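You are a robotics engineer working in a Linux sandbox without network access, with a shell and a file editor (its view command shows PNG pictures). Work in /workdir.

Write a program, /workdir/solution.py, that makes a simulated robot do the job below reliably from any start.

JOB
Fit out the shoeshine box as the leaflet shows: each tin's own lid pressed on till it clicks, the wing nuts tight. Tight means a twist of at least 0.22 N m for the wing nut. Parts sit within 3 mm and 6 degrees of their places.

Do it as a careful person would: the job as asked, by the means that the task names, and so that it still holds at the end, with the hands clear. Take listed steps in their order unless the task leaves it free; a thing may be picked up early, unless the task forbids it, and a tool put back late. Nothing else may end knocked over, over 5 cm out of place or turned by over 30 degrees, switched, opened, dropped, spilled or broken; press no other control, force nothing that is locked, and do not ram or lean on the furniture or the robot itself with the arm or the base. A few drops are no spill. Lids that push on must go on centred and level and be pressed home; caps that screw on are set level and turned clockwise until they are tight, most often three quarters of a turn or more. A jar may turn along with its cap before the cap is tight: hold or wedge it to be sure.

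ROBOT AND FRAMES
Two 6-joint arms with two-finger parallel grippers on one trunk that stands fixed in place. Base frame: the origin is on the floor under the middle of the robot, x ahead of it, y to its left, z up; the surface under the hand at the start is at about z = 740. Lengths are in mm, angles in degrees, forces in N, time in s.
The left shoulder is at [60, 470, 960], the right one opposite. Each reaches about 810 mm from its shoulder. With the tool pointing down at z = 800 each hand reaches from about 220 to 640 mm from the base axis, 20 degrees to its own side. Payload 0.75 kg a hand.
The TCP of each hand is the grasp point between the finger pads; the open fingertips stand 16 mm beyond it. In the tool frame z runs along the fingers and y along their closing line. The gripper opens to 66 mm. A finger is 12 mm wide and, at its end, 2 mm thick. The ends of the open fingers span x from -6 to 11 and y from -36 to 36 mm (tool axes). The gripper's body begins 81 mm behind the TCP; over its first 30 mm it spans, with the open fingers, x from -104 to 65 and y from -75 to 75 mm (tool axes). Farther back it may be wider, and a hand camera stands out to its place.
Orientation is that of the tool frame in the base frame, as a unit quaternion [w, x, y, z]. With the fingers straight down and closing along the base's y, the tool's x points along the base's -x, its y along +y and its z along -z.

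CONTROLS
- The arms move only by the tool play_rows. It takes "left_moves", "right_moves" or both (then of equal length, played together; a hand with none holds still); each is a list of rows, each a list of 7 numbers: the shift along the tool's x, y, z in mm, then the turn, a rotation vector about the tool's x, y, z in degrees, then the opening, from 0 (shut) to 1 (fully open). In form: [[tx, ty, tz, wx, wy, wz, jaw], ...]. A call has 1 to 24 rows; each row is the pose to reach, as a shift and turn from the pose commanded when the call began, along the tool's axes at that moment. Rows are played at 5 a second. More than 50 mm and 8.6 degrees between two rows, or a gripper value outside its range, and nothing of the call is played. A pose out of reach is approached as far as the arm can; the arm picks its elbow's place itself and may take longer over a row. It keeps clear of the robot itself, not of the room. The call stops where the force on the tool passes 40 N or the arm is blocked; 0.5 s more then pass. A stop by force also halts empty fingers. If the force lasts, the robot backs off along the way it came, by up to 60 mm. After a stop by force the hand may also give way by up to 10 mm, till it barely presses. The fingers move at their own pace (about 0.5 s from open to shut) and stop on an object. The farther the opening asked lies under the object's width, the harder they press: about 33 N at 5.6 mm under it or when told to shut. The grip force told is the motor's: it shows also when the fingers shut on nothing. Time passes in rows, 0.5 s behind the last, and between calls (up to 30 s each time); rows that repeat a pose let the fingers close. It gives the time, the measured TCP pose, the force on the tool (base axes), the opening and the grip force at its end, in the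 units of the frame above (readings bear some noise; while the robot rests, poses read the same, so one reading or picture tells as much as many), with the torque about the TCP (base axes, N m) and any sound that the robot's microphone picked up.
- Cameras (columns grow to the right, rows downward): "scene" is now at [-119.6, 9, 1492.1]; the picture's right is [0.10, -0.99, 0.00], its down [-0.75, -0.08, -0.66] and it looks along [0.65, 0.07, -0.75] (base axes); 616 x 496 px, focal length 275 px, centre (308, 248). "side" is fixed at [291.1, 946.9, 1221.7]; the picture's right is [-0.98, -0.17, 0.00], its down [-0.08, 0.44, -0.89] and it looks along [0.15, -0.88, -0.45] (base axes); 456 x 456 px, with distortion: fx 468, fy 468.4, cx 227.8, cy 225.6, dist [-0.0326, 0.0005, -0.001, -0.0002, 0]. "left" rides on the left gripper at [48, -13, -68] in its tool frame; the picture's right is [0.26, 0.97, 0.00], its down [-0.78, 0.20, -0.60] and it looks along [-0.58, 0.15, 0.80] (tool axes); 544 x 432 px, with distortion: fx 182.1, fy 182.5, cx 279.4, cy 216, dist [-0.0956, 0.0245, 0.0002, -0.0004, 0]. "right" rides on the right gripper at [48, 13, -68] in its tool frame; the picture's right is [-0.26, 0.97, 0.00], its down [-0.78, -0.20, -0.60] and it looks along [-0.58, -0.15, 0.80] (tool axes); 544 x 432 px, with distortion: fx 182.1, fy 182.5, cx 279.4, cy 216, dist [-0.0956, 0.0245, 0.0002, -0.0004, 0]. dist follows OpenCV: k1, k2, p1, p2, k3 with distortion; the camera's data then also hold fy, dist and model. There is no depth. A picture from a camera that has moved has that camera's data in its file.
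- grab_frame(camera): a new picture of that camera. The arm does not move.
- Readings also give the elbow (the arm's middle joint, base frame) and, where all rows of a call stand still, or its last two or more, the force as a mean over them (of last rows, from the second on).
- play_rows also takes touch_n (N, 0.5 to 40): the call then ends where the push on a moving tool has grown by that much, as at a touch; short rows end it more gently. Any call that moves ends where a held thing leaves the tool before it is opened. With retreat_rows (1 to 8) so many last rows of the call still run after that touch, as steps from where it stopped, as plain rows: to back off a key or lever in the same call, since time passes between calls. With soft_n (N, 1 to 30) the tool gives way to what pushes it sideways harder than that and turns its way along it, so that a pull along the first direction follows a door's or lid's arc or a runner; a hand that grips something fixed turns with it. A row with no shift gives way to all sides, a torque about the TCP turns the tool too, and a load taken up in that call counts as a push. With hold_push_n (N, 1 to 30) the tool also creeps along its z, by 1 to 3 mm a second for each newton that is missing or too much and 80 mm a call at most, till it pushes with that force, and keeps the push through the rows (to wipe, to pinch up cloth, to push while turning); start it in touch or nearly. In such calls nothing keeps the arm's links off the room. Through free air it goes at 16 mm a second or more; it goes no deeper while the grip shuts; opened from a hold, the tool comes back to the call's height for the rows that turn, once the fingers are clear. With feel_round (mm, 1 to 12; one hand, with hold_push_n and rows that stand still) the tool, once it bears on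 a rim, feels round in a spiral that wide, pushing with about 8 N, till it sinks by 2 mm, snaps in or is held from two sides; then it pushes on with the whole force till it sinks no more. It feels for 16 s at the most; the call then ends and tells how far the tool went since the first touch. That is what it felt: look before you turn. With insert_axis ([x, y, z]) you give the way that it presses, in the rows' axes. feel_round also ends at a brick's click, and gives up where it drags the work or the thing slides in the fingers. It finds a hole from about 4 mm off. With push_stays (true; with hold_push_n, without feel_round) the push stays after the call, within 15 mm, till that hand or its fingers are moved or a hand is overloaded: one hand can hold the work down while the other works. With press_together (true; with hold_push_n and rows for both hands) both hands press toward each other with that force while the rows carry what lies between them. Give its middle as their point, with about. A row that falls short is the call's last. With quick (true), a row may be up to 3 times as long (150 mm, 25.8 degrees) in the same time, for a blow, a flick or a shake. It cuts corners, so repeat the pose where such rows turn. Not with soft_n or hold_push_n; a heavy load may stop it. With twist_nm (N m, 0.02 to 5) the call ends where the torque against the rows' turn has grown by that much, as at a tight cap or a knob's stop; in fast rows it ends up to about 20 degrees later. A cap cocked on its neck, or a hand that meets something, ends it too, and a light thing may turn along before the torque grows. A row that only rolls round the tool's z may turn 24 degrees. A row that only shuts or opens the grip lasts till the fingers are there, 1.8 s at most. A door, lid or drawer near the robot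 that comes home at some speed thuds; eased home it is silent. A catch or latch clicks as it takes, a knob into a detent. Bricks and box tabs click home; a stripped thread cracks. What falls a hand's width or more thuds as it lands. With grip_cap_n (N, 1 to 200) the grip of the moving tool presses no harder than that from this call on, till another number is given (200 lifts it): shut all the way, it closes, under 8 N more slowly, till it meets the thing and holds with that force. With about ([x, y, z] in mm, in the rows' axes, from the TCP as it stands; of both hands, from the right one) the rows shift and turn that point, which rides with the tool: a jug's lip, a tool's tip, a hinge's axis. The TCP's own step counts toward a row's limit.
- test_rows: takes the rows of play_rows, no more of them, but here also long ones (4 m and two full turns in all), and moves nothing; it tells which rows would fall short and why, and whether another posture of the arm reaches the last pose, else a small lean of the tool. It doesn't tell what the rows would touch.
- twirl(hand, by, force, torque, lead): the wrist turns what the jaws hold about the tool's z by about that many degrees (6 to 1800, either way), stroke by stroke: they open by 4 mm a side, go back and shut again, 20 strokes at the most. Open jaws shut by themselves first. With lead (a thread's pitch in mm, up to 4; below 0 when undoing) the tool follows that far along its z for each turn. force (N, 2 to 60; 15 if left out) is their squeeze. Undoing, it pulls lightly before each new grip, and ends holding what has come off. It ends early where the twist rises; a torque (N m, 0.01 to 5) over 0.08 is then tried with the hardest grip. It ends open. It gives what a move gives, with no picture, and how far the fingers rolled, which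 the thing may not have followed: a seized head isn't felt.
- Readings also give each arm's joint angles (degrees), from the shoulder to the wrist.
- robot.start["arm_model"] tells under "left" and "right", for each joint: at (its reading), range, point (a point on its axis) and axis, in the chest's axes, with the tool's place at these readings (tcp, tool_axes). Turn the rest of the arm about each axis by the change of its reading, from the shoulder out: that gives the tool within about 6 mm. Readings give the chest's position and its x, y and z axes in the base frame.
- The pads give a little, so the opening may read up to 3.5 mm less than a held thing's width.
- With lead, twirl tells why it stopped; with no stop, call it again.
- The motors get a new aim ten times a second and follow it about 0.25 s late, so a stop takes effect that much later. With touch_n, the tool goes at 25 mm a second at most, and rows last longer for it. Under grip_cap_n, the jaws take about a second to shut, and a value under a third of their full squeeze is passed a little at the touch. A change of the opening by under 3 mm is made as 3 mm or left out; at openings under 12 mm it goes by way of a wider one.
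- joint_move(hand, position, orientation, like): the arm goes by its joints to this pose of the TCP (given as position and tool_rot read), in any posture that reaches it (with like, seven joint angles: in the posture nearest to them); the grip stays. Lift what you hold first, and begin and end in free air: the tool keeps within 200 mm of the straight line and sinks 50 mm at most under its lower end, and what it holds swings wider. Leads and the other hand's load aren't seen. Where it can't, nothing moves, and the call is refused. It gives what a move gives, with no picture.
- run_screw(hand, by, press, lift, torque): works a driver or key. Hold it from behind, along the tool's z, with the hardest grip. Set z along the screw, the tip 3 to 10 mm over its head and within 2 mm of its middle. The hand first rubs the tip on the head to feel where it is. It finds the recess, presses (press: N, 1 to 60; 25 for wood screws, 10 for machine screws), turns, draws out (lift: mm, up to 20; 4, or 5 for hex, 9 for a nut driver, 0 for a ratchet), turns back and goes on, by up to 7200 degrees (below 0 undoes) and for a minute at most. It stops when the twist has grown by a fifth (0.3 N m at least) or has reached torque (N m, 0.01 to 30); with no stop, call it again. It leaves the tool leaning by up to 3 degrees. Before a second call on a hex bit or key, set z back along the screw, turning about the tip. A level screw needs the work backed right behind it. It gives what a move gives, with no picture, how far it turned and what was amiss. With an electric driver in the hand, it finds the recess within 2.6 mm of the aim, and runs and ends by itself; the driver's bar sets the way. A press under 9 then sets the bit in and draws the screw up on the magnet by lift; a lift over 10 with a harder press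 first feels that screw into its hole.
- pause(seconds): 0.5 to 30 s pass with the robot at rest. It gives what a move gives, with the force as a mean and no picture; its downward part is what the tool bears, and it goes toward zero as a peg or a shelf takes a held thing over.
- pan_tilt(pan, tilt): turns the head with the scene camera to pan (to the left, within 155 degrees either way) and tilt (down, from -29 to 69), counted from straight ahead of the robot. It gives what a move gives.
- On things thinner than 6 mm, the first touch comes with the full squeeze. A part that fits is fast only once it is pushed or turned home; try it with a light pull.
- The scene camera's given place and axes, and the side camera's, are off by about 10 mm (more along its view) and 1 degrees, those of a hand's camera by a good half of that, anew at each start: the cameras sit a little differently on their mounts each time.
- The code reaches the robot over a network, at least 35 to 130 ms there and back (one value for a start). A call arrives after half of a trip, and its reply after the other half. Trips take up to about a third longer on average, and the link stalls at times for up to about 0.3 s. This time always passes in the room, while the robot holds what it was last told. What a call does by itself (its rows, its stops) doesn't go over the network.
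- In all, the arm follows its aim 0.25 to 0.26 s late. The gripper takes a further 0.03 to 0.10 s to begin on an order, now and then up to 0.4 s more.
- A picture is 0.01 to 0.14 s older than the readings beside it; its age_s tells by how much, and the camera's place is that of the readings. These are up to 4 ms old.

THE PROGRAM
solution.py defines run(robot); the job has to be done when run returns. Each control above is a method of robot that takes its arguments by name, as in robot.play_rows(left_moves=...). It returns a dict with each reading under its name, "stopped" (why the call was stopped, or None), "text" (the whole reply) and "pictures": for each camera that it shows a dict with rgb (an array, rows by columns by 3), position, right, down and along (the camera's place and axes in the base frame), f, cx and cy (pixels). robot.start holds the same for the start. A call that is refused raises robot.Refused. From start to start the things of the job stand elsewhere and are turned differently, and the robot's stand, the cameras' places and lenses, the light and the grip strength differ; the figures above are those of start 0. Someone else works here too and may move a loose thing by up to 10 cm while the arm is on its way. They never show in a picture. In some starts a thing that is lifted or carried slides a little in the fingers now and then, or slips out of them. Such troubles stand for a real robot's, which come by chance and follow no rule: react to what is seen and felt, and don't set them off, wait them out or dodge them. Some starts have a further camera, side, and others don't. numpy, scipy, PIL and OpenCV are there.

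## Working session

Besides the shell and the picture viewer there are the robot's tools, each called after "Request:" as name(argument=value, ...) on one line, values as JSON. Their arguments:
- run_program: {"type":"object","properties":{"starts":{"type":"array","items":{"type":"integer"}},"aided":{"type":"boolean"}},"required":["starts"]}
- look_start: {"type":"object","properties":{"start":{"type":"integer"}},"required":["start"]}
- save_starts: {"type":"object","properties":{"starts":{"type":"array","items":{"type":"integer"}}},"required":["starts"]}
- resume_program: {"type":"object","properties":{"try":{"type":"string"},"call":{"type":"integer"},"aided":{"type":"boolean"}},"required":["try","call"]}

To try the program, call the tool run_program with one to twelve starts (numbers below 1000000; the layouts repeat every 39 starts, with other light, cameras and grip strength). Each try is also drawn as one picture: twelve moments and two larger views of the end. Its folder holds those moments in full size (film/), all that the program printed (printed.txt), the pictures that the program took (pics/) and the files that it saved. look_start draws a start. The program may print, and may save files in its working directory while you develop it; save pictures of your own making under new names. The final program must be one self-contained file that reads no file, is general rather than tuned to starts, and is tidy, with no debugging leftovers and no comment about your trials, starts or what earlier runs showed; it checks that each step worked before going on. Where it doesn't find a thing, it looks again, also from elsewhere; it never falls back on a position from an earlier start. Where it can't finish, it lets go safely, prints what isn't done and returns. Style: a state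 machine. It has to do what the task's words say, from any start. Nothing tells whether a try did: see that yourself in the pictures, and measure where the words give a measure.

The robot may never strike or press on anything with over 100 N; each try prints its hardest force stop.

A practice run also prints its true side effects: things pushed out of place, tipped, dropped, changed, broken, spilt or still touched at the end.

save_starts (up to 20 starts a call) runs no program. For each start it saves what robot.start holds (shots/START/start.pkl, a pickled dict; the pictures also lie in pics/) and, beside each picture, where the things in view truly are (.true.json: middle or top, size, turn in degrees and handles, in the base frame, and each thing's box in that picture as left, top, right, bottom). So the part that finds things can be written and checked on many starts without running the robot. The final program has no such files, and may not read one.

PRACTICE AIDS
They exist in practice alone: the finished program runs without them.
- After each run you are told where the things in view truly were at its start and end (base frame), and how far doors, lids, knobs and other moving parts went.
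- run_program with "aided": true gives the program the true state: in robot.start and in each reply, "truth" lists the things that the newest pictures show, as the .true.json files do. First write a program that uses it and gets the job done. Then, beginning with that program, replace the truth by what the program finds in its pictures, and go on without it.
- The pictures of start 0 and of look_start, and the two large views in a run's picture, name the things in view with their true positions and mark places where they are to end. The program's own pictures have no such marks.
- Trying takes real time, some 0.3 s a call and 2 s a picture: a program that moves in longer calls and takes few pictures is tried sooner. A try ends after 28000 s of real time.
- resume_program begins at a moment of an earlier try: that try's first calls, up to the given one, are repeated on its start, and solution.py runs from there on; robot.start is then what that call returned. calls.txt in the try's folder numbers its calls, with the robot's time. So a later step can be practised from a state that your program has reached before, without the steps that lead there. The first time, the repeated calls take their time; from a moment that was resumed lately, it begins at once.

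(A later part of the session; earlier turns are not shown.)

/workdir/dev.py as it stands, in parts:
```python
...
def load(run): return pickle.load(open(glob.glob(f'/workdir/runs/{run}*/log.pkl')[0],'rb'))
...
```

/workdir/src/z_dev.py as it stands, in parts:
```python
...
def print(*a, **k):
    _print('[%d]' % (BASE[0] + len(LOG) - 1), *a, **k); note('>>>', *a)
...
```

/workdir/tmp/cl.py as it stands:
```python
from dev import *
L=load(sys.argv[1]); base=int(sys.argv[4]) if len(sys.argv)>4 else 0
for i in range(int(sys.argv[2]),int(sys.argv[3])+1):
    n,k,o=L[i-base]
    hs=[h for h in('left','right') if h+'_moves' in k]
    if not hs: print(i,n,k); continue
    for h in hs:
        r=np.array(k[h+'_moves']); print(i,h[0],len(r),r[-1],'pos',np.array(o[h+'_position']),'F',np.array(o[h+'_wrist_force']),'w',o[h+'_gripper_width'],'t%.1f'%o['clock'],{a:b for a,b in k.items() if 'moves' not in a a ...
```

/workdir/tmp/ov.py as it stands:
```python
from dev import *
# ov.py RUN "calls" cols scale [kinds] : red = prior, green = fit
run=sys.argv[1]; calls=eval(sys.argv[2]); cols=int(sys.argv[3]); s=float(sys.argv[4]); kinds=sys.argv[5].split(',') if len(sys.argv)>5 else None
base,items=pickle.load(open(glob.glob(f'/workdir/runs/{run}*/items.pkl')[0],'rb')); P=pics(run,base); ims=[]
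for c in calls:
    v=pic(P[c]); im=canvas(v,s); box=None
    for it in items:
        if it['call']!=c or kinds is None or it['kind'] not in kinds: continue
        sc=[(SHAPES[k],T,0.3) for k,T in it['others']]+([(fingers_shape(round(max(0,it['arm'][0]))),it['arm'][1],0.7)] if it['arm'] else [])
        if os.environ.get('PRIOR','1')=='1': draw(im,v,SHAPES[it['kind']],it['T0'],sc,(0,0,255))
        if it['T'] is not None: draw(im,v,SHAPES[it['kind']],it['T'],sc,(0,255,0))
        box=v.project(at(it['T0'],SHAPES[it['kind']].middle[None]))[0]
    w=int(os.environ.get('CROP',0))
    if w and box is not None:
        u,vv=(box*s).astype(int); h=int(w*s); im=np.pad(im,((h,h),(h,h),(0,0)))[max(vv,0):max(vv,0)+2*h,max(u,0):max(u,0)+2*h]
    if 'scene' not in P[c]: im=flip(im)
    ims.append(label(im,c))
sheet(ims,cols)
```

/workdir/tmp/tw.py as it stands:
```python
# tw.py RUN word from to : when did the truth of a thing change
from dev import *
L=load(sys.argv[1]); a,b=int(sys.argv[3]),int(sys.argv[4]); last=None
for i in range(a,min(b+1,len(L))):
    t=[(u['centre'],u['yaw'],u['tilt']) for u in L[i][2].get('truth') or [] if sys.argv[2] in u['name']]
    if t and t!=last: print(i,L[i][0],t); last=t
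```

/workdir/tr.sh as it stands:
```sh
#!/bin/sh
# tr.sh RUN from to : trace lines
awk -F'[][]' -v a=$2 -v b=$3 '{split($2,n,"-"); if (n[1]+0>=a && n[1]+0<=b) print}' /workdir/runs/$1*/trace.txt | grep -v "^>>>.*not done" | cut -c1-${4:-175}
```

View /workdir/tmp/a.png

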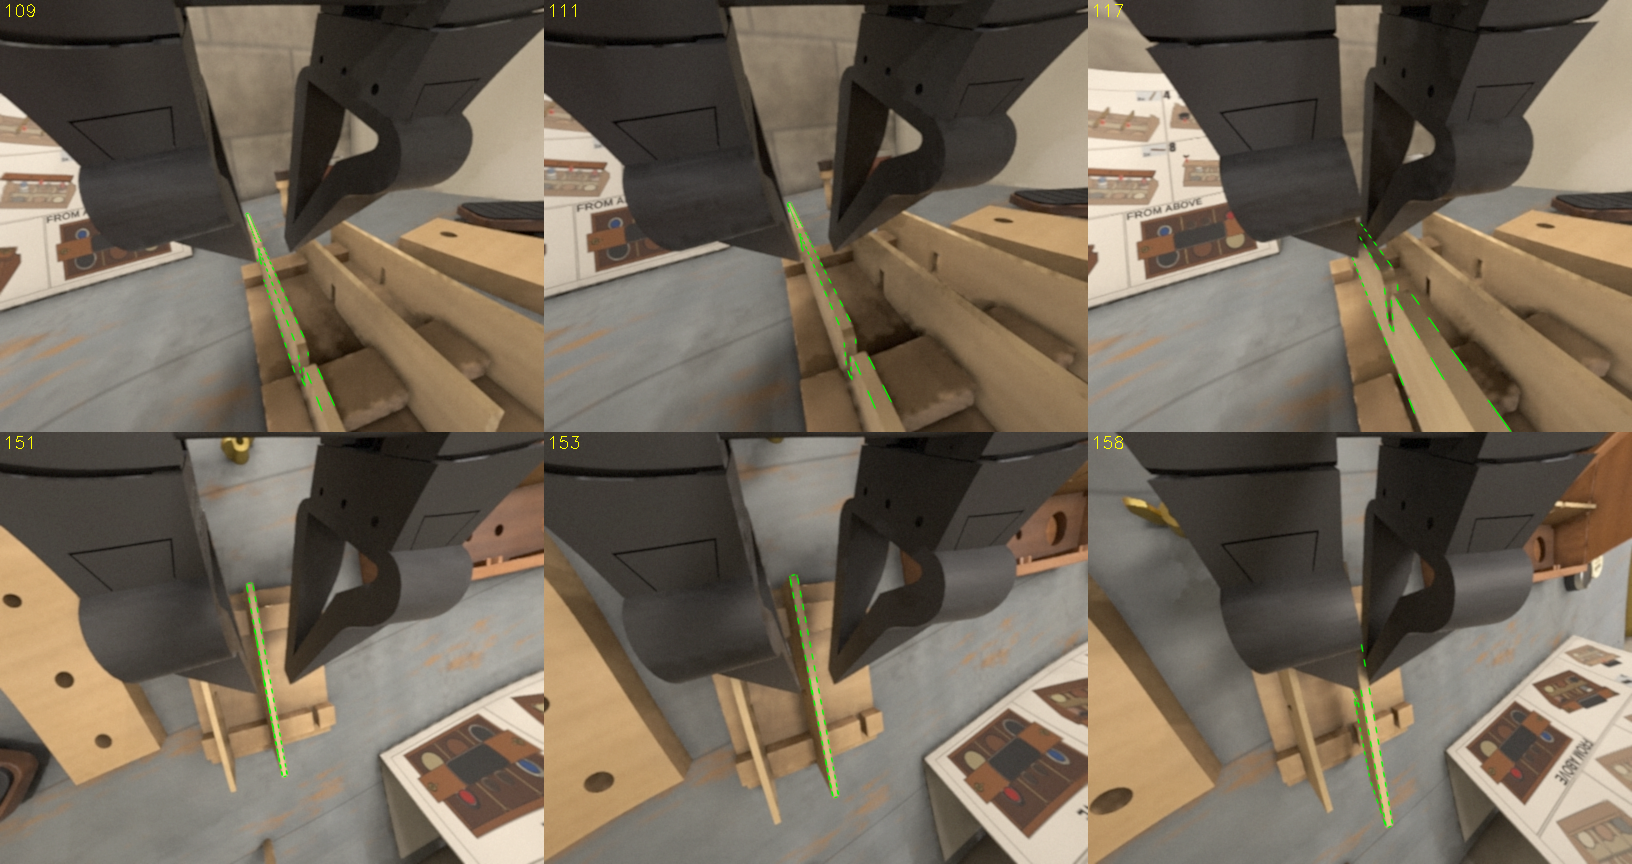

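```bash
cd /workdir && sed -n 1,45p tmp/t194.txt | cut -c1-190 | grep -v "LOOK_OVER -> PLAN\|APPROACH -> PICK\|PICK ->"; ./py tmp/cl.py 044_start194 80 102 | cut -c1-190;  ./py tmp/tw.py 044_start194 box 80 116
```

```text
== [0-21] t32 cpu28 SURVEY -> PLAN 
== [21-21] t32 cpu1 PLAN -> APPROACH blue-capped bottle at (387.2 216.7 740.0) -> (395.0 255.0 740.0) left cost 0.0 lean 0 drop 0
== [30-39] t79 cpu0 SET_DOWN -> LOOK_OVER (396.1 254.5 740.0) true [398.0, 251.0, 784.0] yaw 178.0 tilt 0
== [41-41] t83 cpu1 PLAN -> APPROACH black tin at (489.1 183.7 740.0) -> (530.0 285.0 740.0) left cost 0.0 lean 0 drop 0
== [50-59] t104 cpu0 SET_DOWN -> LOOK_OVER (530.6 284.8 740.0) true [533.0, 280.0, 751.0] yaw 26.0 tilt 0
== [61-61] t108 cpu1 PLAN -> MOVE_BOX (523.1 13.0) 13 -> (450.0 30.0) -80 pull 13
[83]    !! play_rows stopped in row 8 (right hand): the force on the tool passed its limit at 40 N (the readings are from after the stop); the commanded pose is now the measured one ['stoppe
== [61-88] t146 cpu2 MOVE_BOX -> LOOK_OVER (450.0 30.0) -80.0 true [446.0, -13.0, 824.0] yaw 11.0 tilt 3
== [93-93] t158 cpu1 PLAN -> MOVE_BOX (446.7 -10.9) 12 -> (450.0 30.0) -80 pull 1
>>> MOVE_BOX: the left hand has no proper hold
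== [93-101] t176 cpu2 MOVE_BOX -> RECOVER (446.7 -10.9) 12.0 true [442.0, -6.0, 825.0] yaw 15.0 tilt 3
== [101-103] t179 cpu0 RECOVER -> LOOK_OVER 
== [106-106] t186 cpu1 PLAN -> MOVE_BOX (442.1 -1.2) 17 -> (450.0 30.0) -80 pull 1
>>> MOVE_BOX: the left hand has no proper hold
== [106-114] t201 cpu2 MOVE_BOX -> RECOVER (442.1 -1.2) 16.6 true [440.0, 0.0, 825.0] yaw 18.0 tilt 3
== [114-116] t204 cpu0 RECOVER -> LOOK_OVER 
== [119-119] t211 cpu4 PLAN -> APPROACH foot pad at (454.3 -180.8 738.8) -> (455.0 -570.0 740.0) right cost 0.0 lean 0 drop 0
== [127-136] t238 cpu0 SET_DOWN -> LOOK_OVER (454.4 -571.9 739.7) true [451.0, -574.0, 753.0] yaw 180.0 tilt 0
== [138-138] t241 cpu7 PLAN -> SLIDE 
>>> SLIDE: no fingertip gets at the footrest bar
== [138-138] t241 cpu2 SLIDE -> RECOVER 
== [138-138] t241 cpu0 RECOVER -> LOOK_OVER 
== [139-139] t241 cpu0 PLAN -> TRACE 
[142]   locate footrest bar 2 merit 0.70 (291.5 -124.5 748.0) tilt 0 yaw 0 (3, 3, 0.02, 0.02, 0.02, 2) cpu 9 true [([295.0, -73.0, 748.0], 0)]
[144]   locate footrest bar 3 merit 0.72 (294.9 -71.0 747.1) tilt 0 yaw 30 (5, 5, 5, 10, 10, 10) cpu 31 true [([295.0, -73.0, 748.0], 0)]
[147]   locate footrest bar 4 merit 0.79 (294.3 -70.7 747.9) tilt 0 yaw -9 (5, 5, 5, 10, 10, 10) cpu 51 true [([295.0, -73.0, 748.0], 0)]
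[149]   locate footrest bar 5 merit 0.80 (294.6 -70.6 747.3) tilt 0 yaw 28 (5, 5, 5, 10, 10, 10) cpu 66 true [([295.0, -73.0, 748.0], 0)]
[152]   locate footrest bar 6 merit 0.82 (294.3 -71.0 747.9) tilt 0 yaw 8 (5, 5, 5, 10, 10, 10) cpu 63 true [([295.0, -73.0, 748.0], 0)]
>>> TRACE: the footrest bar is not to be seen
== [139-152] t378 cpu224 TRACE -> RECOVER 
== [152-152] t378 cpu0 RECOVER -> LOOK_OVER 
80 r 1 [-23.69   2.5  -15.12  -0.06  -2.14   0.02   0.45] pos [614.7  15.3 878.7] F [11.1  8.5 -4.5] w 29.9 t135.3   
81 r 1 [-4.91  0.97 -1.58 -0.06 -0.38 -0.09  0.45] pos [614.4  15.6 880.5] F [ 4.5  3.2 -4.9] w 29.9 t136.1   
82 r 1 [ 1.3  -0.42  0.4  -0.03  0.1  -0.07  0.  ] pos [613.7  16.5 880.9] F [10.1  9.1 -0.1] w 5.1 t137.3   
83 l 24 [ 94.93  76.26 -59.41 -10.53  -2.87  -5.59   0.  ] pos [311.5 -34.1 931.5] F [-0.7  0.3 -1.3] w 5.9 t139.5  stopped in row 8 (right hand): the force 
83 r 24 [  17.97  -46.93 -110.78    5.63    4.54    0.08    0.  ] pos [603.7  11.8 882. ] F [-6.  -4.7 -0.7] w 5.3 t139.5  stopped in row 8 (right hand): the force 
84 l 1 [0.   0.   0.   0.   0.   0.   0.45] pos [311.7 -33.9 931.1] F [-1.1  2.4 -0.3] w 29.7 t141.3   
84 r 1 [0.   0.   0.   0.   0.   0.   0.45] pos [603.8  11.5 881.9] F [ 0.4  1.  -0.1] w 30.1 t141.3   
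85 l 5 [-17.86  -1.89 -46.69   0.05  -0.93   0.67   0.45] pos [313.2 -32.3 965.8] F [ 0.5 -1.6 -4.6] w 29.7 t142.9   
86 grab_frame {'camera': 'left'}
87 r 6 [-44.36  -0.04 -33.3    0.08  -1.18  -0.05   0.45] pos [603.8  11.3 918.8] F [ 3.1  2.2 -4.9] w 30.1 t145.5   
88 grab_frame {'camera': 'right'}
89 l 24 [ 403.62  226.47 -290.86  -16.85   15.7   -53.34    0.45] pos [ 285.1  503.4 1081.2] F [5.9 1.3 1.8] w 29.7 t151.0   
90 l 2 [36.16 13.44  0.51 -0.26  1.84 -4.7   0.45] pos [ 249.8  517.8 1080.4] F [6.2 0.6 2.5] w 29.7 t152.0   
91 r 24 [ 219.26 -190.17 -552.94   22.36   47.42   31.77    0.45] pos [ 300.5 -515.7 1082.3] F [ 4.2 -1.2  2.6] w 30.1 t157.4   
92 r 2 [50.41 -1.22 -1.22 -0.13  4.85  3.32  0.45] pos [ 251.5 -520.2 1079.7] F [ 3.3 -0.3  1.1] w 30.1 t158.4   
93 grab_frame {'camera': 'scene'}
94 l 24 [-124.43 -479.11  100.5     8.34   -8.95   52.78    0.45] pos [367.9  41.6 974.5] F [-6.7  7.2 -1.4] w 29.7 t168.5   
95 l 4 [ -21.02 -106.28   54.29    2.39   -1.34    8.63    0.45] pos [300.9 -44.9 930.6] F [-5.3 10.9 -0.9] w 29.7 t169.9   
96 grab_frame {'camera': 'left'}
97 l 3 [ 5.63 -0.   21.69 -0.29  0.52 -0.08  0.45] pos [302.9 -47.5 912.3] F [ 0.8 -1.3  3.1] w 29.7 t172.0   
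98 grab_frame {'camera': 'left'}
99 l 4 [ 5.1  -1.35 21.23  0.26  0.1  -0.22  0.45] pos [301.5 -47.9 891.6] F [ 1.2 -1.2  4. ] w 29.7 t174.3   
100 l 1 [ 0.39 -0.97  0.41  0.04  0.05  0.    0.45] pos [300.4 -48.1 889. ] F [ 0.4 -2.5  3.1] w 29.7 t175.0   
101 l 1 [-0.01  0.21 -0.01 -0.02 -0.    0.06  0.  ] pos [298.2 -49.7 889.1] F [-2.7  6.1  3.5] w 12.1 t176.3   
102 l 1 [-0.77 -0.07 -0.63  0.01 -0.13  1.32  0.3 ] pos [298.  -49.3 886.8] F [-3.   6.3 -1.2] w 19.8 t177.6   
80 play_rows [([462.0, -5.0, 834.0], 11.0, 7)]
83 play_rows [([451.0, -8.0, 836.0], 11.0, 8)]
84 play_rows [([446.0, -13.0, 824.0], 11.0, 3)]
101 play_rows [([442.0, -6.0, 825.0], 15.0, 3)]
102 play_rows [([441.0, -3.0, 825.0], 16.0, 3)]
114 play_rows [([440.0, 0.0, 825.0], 18.0, 3)]
115 play_rows [([439.0, 2.0, 825.0], 18.0, 3)]
```

View /workdir/runs/044_start194/film.png

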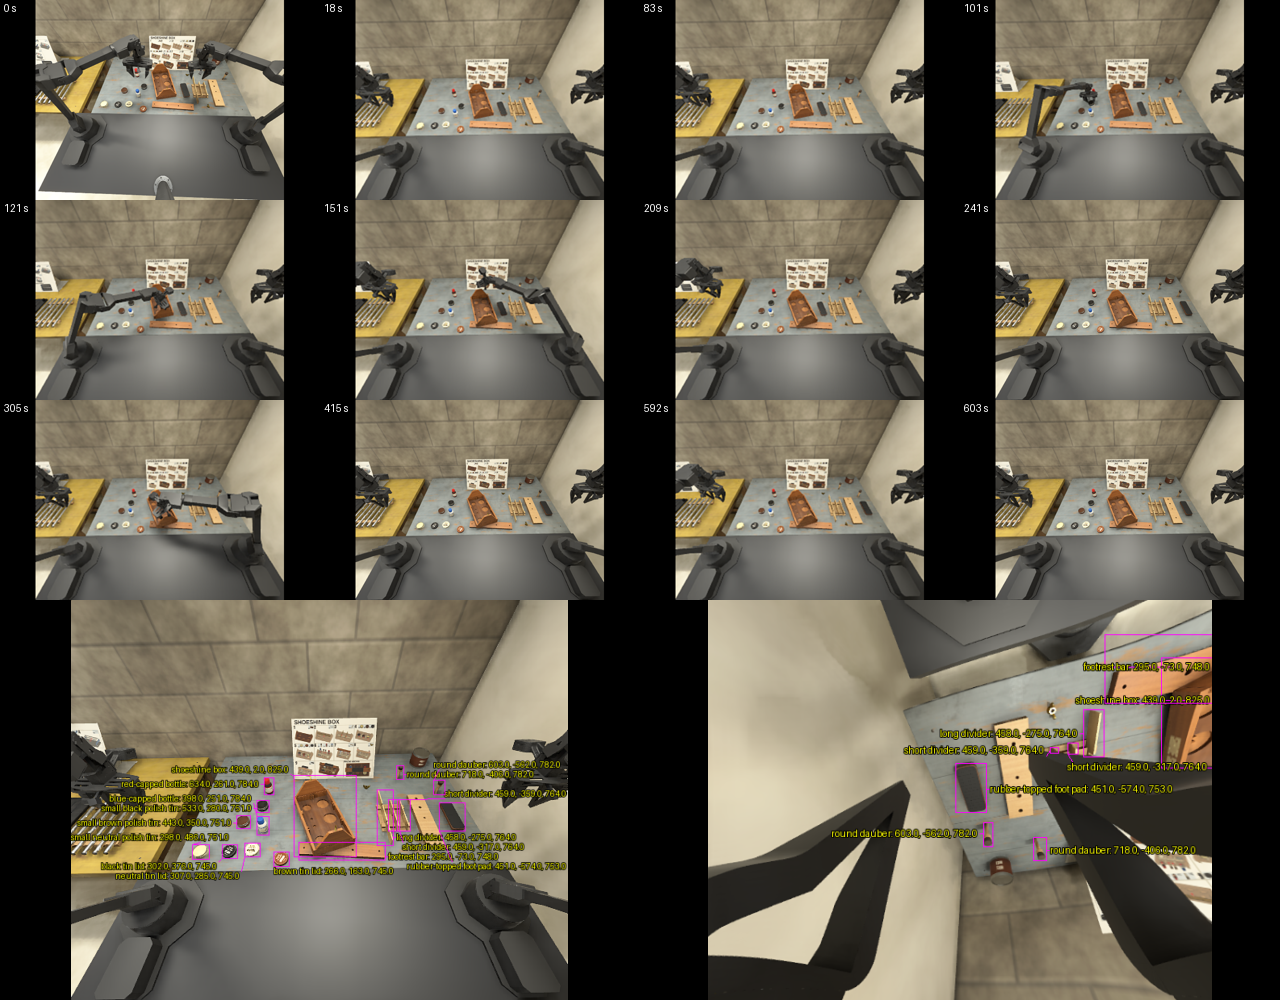

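```bash
cd /workdir && cat > tmp/q1.py <<'EOF'
from dev import *
L=load('044_start194')
for h in('left','right'):
    print(np.array(L[83][1][h+'_moves'])[:12,:6]); 
    for n in (82,83): print(L[n][2][h+'_joint angles'],L[n][2][h+'_position'],L[n][2][h+'_wrist_force'],L[n][2][h+'_wrist_torque'])
print(L[83][2]['stopped'])
EOF
./py tmp/q1.py; ./tr.sh 044_start194 61 88 | cut -c1-200; ./py tmp/cl.py 044_start194 68 80 | cut -c1-190; cat tmp/st1_*.txt | wc -l
```

```text
[[  1.02   9.5    4.79  -1.73  -0.3   -0.41]
 [  1.13   6.34   2.28  -2.4   -0.56   0.23]
 [  1.24   3.22  -0.2   -3.07  -0.81   0.86]
 [  1.35   0.15  -2.64  -3.75  -1.06   1.49]
 [  1.47  -2.87  -5.04  -4.44  -1.3    2.11]
 [  1.59  -5.85  -7.39  -5.12  -1.55   2.73]
 [  1.71  -8.78  -9.71  -5.82  -1.78   3.34]
 [  1.83 -11.67 -11.99  -6.51  -2.01   3.94]
 [  9.14  -6.05 -15.39  -6.75  -2.04   3.68]
 [ 16.68  -3.33 -18.34  -6.69  -2.05   3.22]
 [ 23.97   0.49 -21.4   -6.86  -2.06   2.88]
 [ 31.05   4.64 -24.46  -7.05  -2.09   2.49]]
[58.7, 32.2, 0.0, 70.8, 12.2, 58.3, -3.7] [324.3, -33.6, 929.4] [4.4, -6.3, -4.0] [0.08, -0.1, 0.01]
[61.8, 30.2, 0.0, 73.5, 5.9, 56.0, 1.4] [311.5, -34.1, 931.5] [-0.7, 0.3, -1.3] [-0.08, 0.22, 0.02]
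[[ 20.99  -5.17  14.01   0.4    1.91   0.31]
 [ -2.9    1.32  -3.87   0.28  -0.19  -0.37]
 [ -7.85   2.88  -9.82   0.44  -0.57  -0.83]
 [-12.75   4.46 -15.77   0.6   -0.95  -1.29]
 [-17.6    6.05 -21.73   0.76  -1.32  -1.75]
 [-22.4    7.66 -27.69   0.93  -1.69  -2.21]
 [-27.14   9.29 -33.66   1.11  -2.07  -2.67]
 [-31.84  10.93 -39.63   1.29  -2.44  -3.12]
 [-30.3    2.13 -42.72   1.89  -2.03  -2.73]
 [-28.32  -3.17 -45.94   2.26  -1.6   -2.48]
 [-26.12  -8.25 -49.4    2.62  -1.17  -2.24]
 [-23.72 -13.09 -53.1    2.97  -0.74  -2.  ]]
[40.5, 57.8, 0.0, 45.3, 7.3, 24.1, -3.4] [613.7, 16.5, 880.9] [10.1, 9.1, -0.1] [-0.16, -0.01, -0.01]
[41.1, 55.0, 0.0, 50.1, 3.8, 23.2, -0.7] [603.7, 11.8, 882.0] [-6.0, -4.7, -0.7] [0.14, -0.14, 0.01]
stopped in row 8 (right hand): the force on the tool passed its limit at 40 N (the readings are from after the stop); the commanded pose is now the measured one
== [61-61] t108 cpu1 PLAN -> MOVE_BOX (523.1 13.0) 13 -> (450.0 30.0) -80 pull 13
[64]   look l box 0.79/601 d (-0.2 0.1 -0.0 -0.0 -0.0 0.0)  w29.9
[66]   look l box 0.79/600 d (-0.2 -0.0 0.0 0.0 -0.0 -0.0)  w29.9
[72]   look h box 0.83/83 d (8.6 -0.8 0.5 -0.3 -1.0 -1.1)  
[73]   look l box 0.79/616 d (1.9 0.3 -1.5 0.4 -0.3 0.3)  w5.3
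[76]   look r box 0.81/48 d (-1.1 -0.2 0.1 -0.0 0.0 -0.0)  w29.9
[78]   look r box 0.75/55 d (-0.3 0.1 -0.0 0.0 -0.0 0.0)  w29.9
[83]    !! play_rows stopped in row 8 (right hand): the force on the tool passed its limit at 40 N (the readings are from after the stop); the commanded pose is now the measur
[86]   look l box 0.23/433 d (0.0 0.0 0.0 0.0 0.0 0.0)  w29.7
[88]   look r box - d (0.0 0.0 0.0 0.0 0.0 0.0)  w30.1
== [61-88] t146 cpu2 MOVE_BOX -> LOOK_OVER (450.0 30.0) -80.0 true [446.0, -13.0, 824.0] yaw 11.0 tilt 3
== [88-93] t158 cpu4 LOOK_OVER -> PLAN 
68 l 1 [-4.47 -0.98 -1.71  0.09 -0.65  0.06  0.45] pos [378.  -24.  890.9] F [-1.5  2.8  2.2] w 29.9 t119.5   
69 l 1 [ -2.5   -1.25 -13.43   0.08  -0.65   0.11   0.45] pos [377.3 -23.  890.1] F [  6.9 -10.   -1.7] w 29.9 t120.2   
70 l 1 [ 0.3   0.35  0.69 -0.05  0.06  0.01  0.  ] pos [376.4 -22.6 890.5] F [  7.3 -11.7   0.1] w 5.1 t121.0   
71 l 13 [  4.62 -54.78 -44.54   8.97   2.49   1.86   0.  ] pos [328.6 -32.3 926.1] F [ 10.1 -11.5  -4.3] w 5.3 t124.2   
72 grab_frame {'camera': 'scene'}
73 grab_frame {'camera': 'left'}
74 r 24 [-377.74  486.92  129.    -20.16  -46.79  -33.5     0.45] pos [626.4 -37.  942.6] F [-10.1  -7.4  -1.3] w 29.9 t130.3   
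75 r 2 [ 2.67 46.71 34.99 -3.03 -4.66 -1.4   0.45] pos [615.3  18.8 920.3] F [-11.6  -8.8   0.8] w 29.9 t131.3   
76 grab_frame {'camera': 'right'}
77 r 3 [21.56 -6.51 10.71  0.17  1.04  0.13  0.45] pos [619.4  12.4 902.8] F [-0.2 -0.1  2.7] w 29.9 t132.6   
78 grab_frame {'camera': 'right'}
79 r 5 [19.11  6.04 13.09 -0.46  0.28 -0.05  0.45] pos [615.5  15.8 878.2] F [0.8 0.  2.4] w 29.9 t134.5   
80 r 1 [-23.69   2.5  -15.12  -0.06  -2.14   0.02   0.45] pos [614.7  15.3 878.7] F [11.1  8.5 -4.5] w 29.9 t135.3   
4
```

```bash
cd /workdir && tail -32 tmp/t190.txt | cut -c1-190 | grep -v "LOOK_OVER -> PLAN\|APPROACH -> PICK\|RECOVER -> LOOK"; ./py tmp/cl.py 044_start190 911 921 | cut -c1-170;  ./py tmp/tw.py 044_start190 pad 0 1020; ./tr.sh 044_start190 911 921 | cut -c1-150;  PRIOR=0 ./py tmp/ov.py 044_start190 "[911,914,916]" 3 1.2 pad
```

```text
== [954-954] t1580 cpu0 PLAN -> TRACE 
[957]   locate foot pad 2 merit 1.36 (661.7 -365.6 752.5) tilt 179 yaw -62 (3, 3, 0.7, 2, 2, 5) cpu 4 true [([668.0, -362.0, 752.0], 180)]
== [954-957] t1585 cpu4 TRACE -> LOOK_OVER 
== [959-959] t1593 cpu0 PLAN -> SLIDE 
== [959-966] t1609 cpu0 SLIDE -> LOOK_OVER 
== [968-968] t1613 cpu0 PLAN -> TRACE 
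[971]   locate foot pad 2 merit 1.28 (658.2 -359.7 752.4) tilt 180 yaw -114 (3, 3, 0.7, 2, 2, 5) cpu 4 true [([665.0, -356.0, 752.0], 180)]
== [968-971] t1618 cpu4 TRACE -> LOOK_OVER 
== [973-973] t1626 cpu0 PLAN -> SLIDE 
== [973-982] t1644 cpu0 SLIDE -> LOOK_OVER 
== [984-984] t1648 cpu0 PLAN -> TRACE 
[987]   locate foot pad 2 merit 1.37 (658.0 -367.9 752.6) tilt 180 yaw -144 (3, 3, 0.7, 2, 2, 5) cpu 3 true [([665.0, -365.0, 752.0], 180)]
== [984-987] t1653 cpu3 TRACE -> LOOK_OVER 
== [989-989] t1660 cpu0 PLAN -> SLIDE 
== [989-1000] t1678 cpu0 SLIDE -> LOOK_OVER 
== [1002-1002] t1683 cpu0 PLAN -> TRACE 
[1005]   locate foot pad 2 merit 1.36 (658.3 -377.6 752.5) tilt 180 yaw 125 (3, 3, 0.7, 2, 2, 5) cpu 3 true [([665.0, -374.0, 752.0], 180)]
== [1002-1005] t1687 cpu3 TRACE -> LOOK_OVER 
== [1007-1007] t1695 cpu0 PLAN -> SLIDE 
== [1007-1016] t1712 cpu0 SLIDE -> LOOK_OVER 
== [1018-1018] t1717 cpu0 PLAN -> FINISH 
>>> not done: pad
== [1018-1018] t1717 cpu0 FINISH -> DONE 
>>> calls 1019 real 1974 cpu 171
911 r 18 [-382.26  106.39  269.03   -5.56    6.64   92.04    1.  ] pos [ 629.5 -416.   812.5] F [-12.   -0.8   1.6] w 65.8 t1485.7   
912 grab_frame {'camera': 'right'}
913 r 6 [  8.02   2.31 -63.11  -1.57  -0.08   0.02   1.  ] pos [ 630.3 -415.2  857.6] F [ 2.3 -0.1 -3.4] w 65.8 t1487.7   
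914 r 2 [-17.79   4.49  74.8   -2.18   1.5   -8.64   1.  ] pos [ 641.5 -420.8  803.5] F [-1.3 -1.2  1.2] w 65.8 t1495.0   
915 grab_frame {'camera': 'right'}
916 r 2 [-4.47  2.15 13.68  0.99 -0.23  0.34  1.  ] pos [ 640.8 -421.1  785.5] F [-13.8  -0.7   0.5] w 65.8 t1496.3   
917 grab_frame {'camera': 'right'}
918 r 4 [-1.45  2.04 25.07  0.27 -0.24 -0.01  1.  ] pos [ 641.7 -421.2  762.3] F [-12.9   0.3   2.1] w 65.8 t1497.8   
919 r 1 [ 0.03 -0.46  1.47  0.53 -0.07  0.03  1.  ] pos [ 642.6 -421.6  760.1] F [-14.7  -0.8   1.9] w 65.8 t1498.7   
920 r 2 [ 0.12 -0.75  0.81 -0.11  0.1  -0.03  0.  ] pos [ 642.6 -421.7  759.6] F [-14.6  -0.6   2.6] w 20.8 t1500.2   
921 r 1 [ 0.03 -0.27 -0.    0.08  0.01  0.1   0.44] pos [ 642.4 -421.8  757.7] F [-7.  -0.7  1.1] w 28.8 t1501.9   
0 start [([639.0, -374.0, 752.0], 98.0, 25)]
920 play_rows [([640.0, -371.0, 769.0], 94.0, 94)]
921 play_rows [([637.0, -371.0, 768.0], 94.0, 90)]
936 play_rows [([642.0, -370.0, 769.0], 94.0, 99)]
937 play_rows [([642.0, -371.0, 769.0], 94.0, 99)]
938 play_rows [([672.0, -368.0, 752.0], 94.0, 180)]
950 play_rows [([673.0, -368.0, 752.0], 94.0, 180)]
951 play_rows [([668.0, -363.0, 752.0], 94.0, 180)]
952 play_rows [([668.0, -362.0, 752.0], 94.0, 180)]
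964 play_rows [([669.0, -362.0, 752.0], 94.0, 180)]
965 play_rows [([665.0, -357.0, 752.0], 94.0, 180)]
966 play_rows [([665.0, -356.0, 752.0], 94.0, 180)]
981 play_rows [([665.0, -365.0, 752.0], 94.0, 180)]
999 play_rows [([665.0, -374.0, 752.0], 94.0, 180)]
1015 play_rows [([666.0, -390.0, 752.0], 94.0, 180)]
[912]   look r pad 0.83/42 d (-2.7 -10.1 -6.4 1.2 -4.7 8.5)  w65.8
== [913-913] t1488 cpu6 PLAN -> APPROACH foot pad at (629.2 -377.5 735.4) -> box right cost 17.5 lean 17 drop 0
[915]   look r pad 0.82/44 d (-0.1 0.4 0.5 1.5 -0.1 -0.1)  w65.8
== [913-915] t1495 cpu0 APPROACH -> PICK 
[917]   look r pad 0.79/40 d (0.3 0.1 -0.1 0.6 0.2 -0.1)  w65.8
== [915-920] t1500 cpu0 PICK -> RECOVER 
== [920-922] t1504 cpu0 RECOVER -> LOOK_OVER Traceback (most recent call last):
  File "/workdir/tmp/ov.py", line 6, in <module>
    v=pic(P[c]); im=canvas(v,s); box=None
          ~^^^
KeyError: 911
```

View /workdir/tmp/a.png

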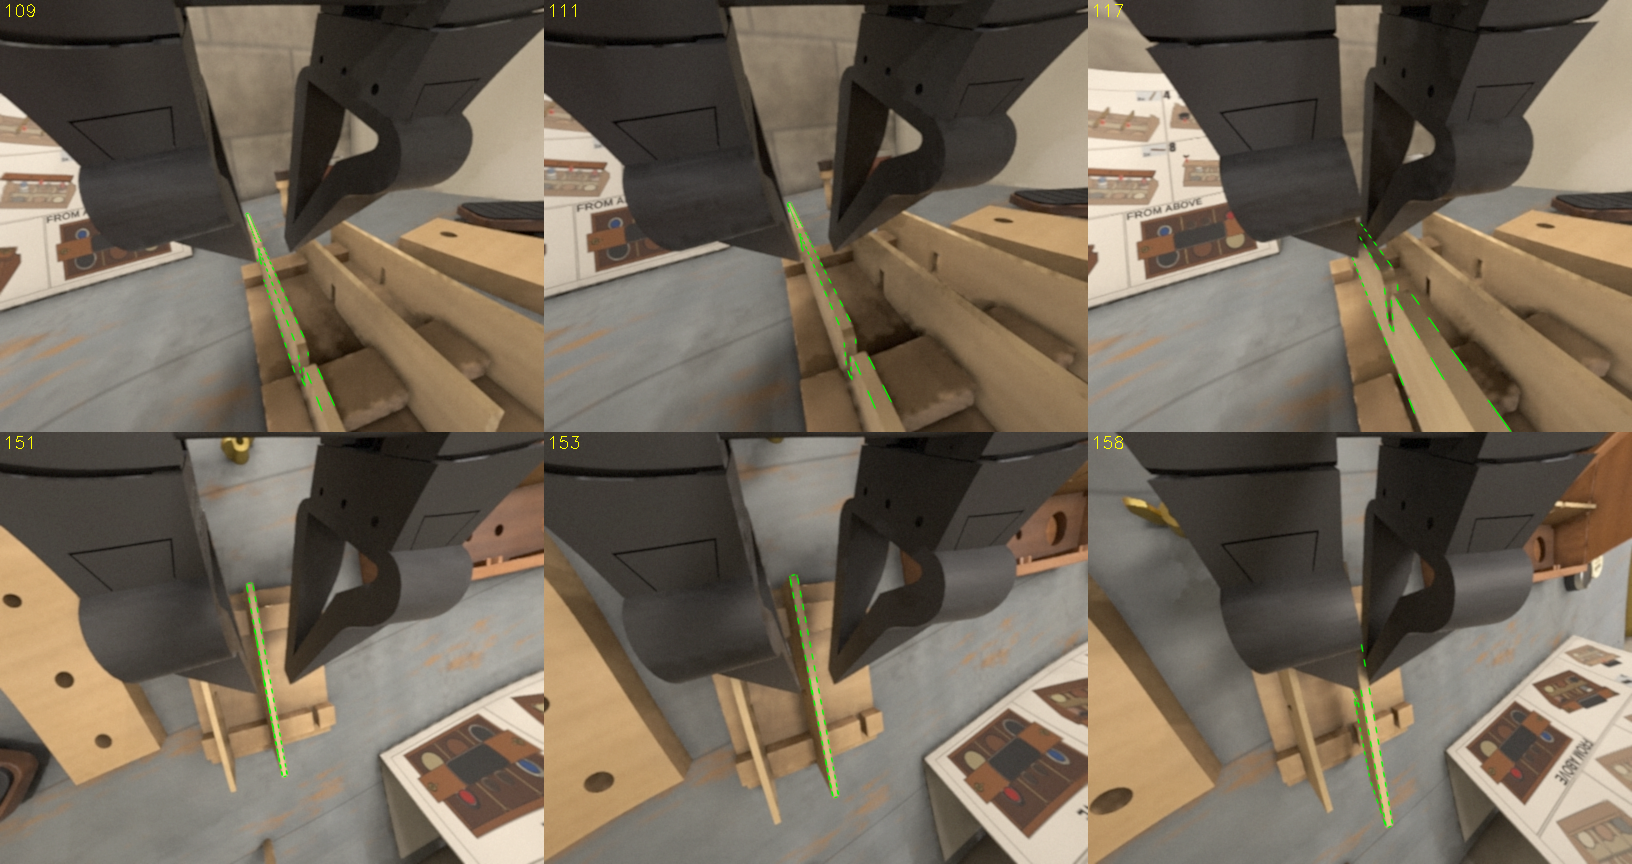

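```bash
cd /workdir && grep -n "pad" tmp/t190.txt | head -8 | cut -c1-170; PRIOR=1 ./py tmp/ov.py 044_start190 "[14,16,912,917]" 2 1.5 pad
```

```text
1:== [0-21] t33 cpu28 SURVEY -> PLAN missing ['foot pad']
4:== [46-49] t105 cpu1 LOOK_OVER -> PLAN missing ['foot pad']
141:== [910-910] t1478 cpu3 PLAN -> APPROACH foot pad at (620.1 -374.1 742.9) -> box right cost 12.1 lean 17 drop 0
143:== [913-913] t1488 cpu6 PLAN -> APPROACH foot pad at (629.2 -377.5 735.4) -> box right cost 17.5 lean 17 drop 0
148:== [922-924] t1508 cpu0 LOOK_OVER -> PLAN missing ['foot pad']
150:[927]   locate foot pad 2 merit 1.19 (631.4 -373.6 767.8) tilt 90 yaw 3 (3, 3, 0.7, 2, 2, 5) cpu 2 true [([637.0, -371.0, 768.0], 90)]
153:== [929-929] t1520 cpu0 PLAN -> APPROACH foot pad at (619.0 -375.0 767.9) -> None right cost 5.9 lean 90 drop None
159:== [937-940] t1546 cpu0 LOOK_OVER -> PLAN missing ['foot pad']
```

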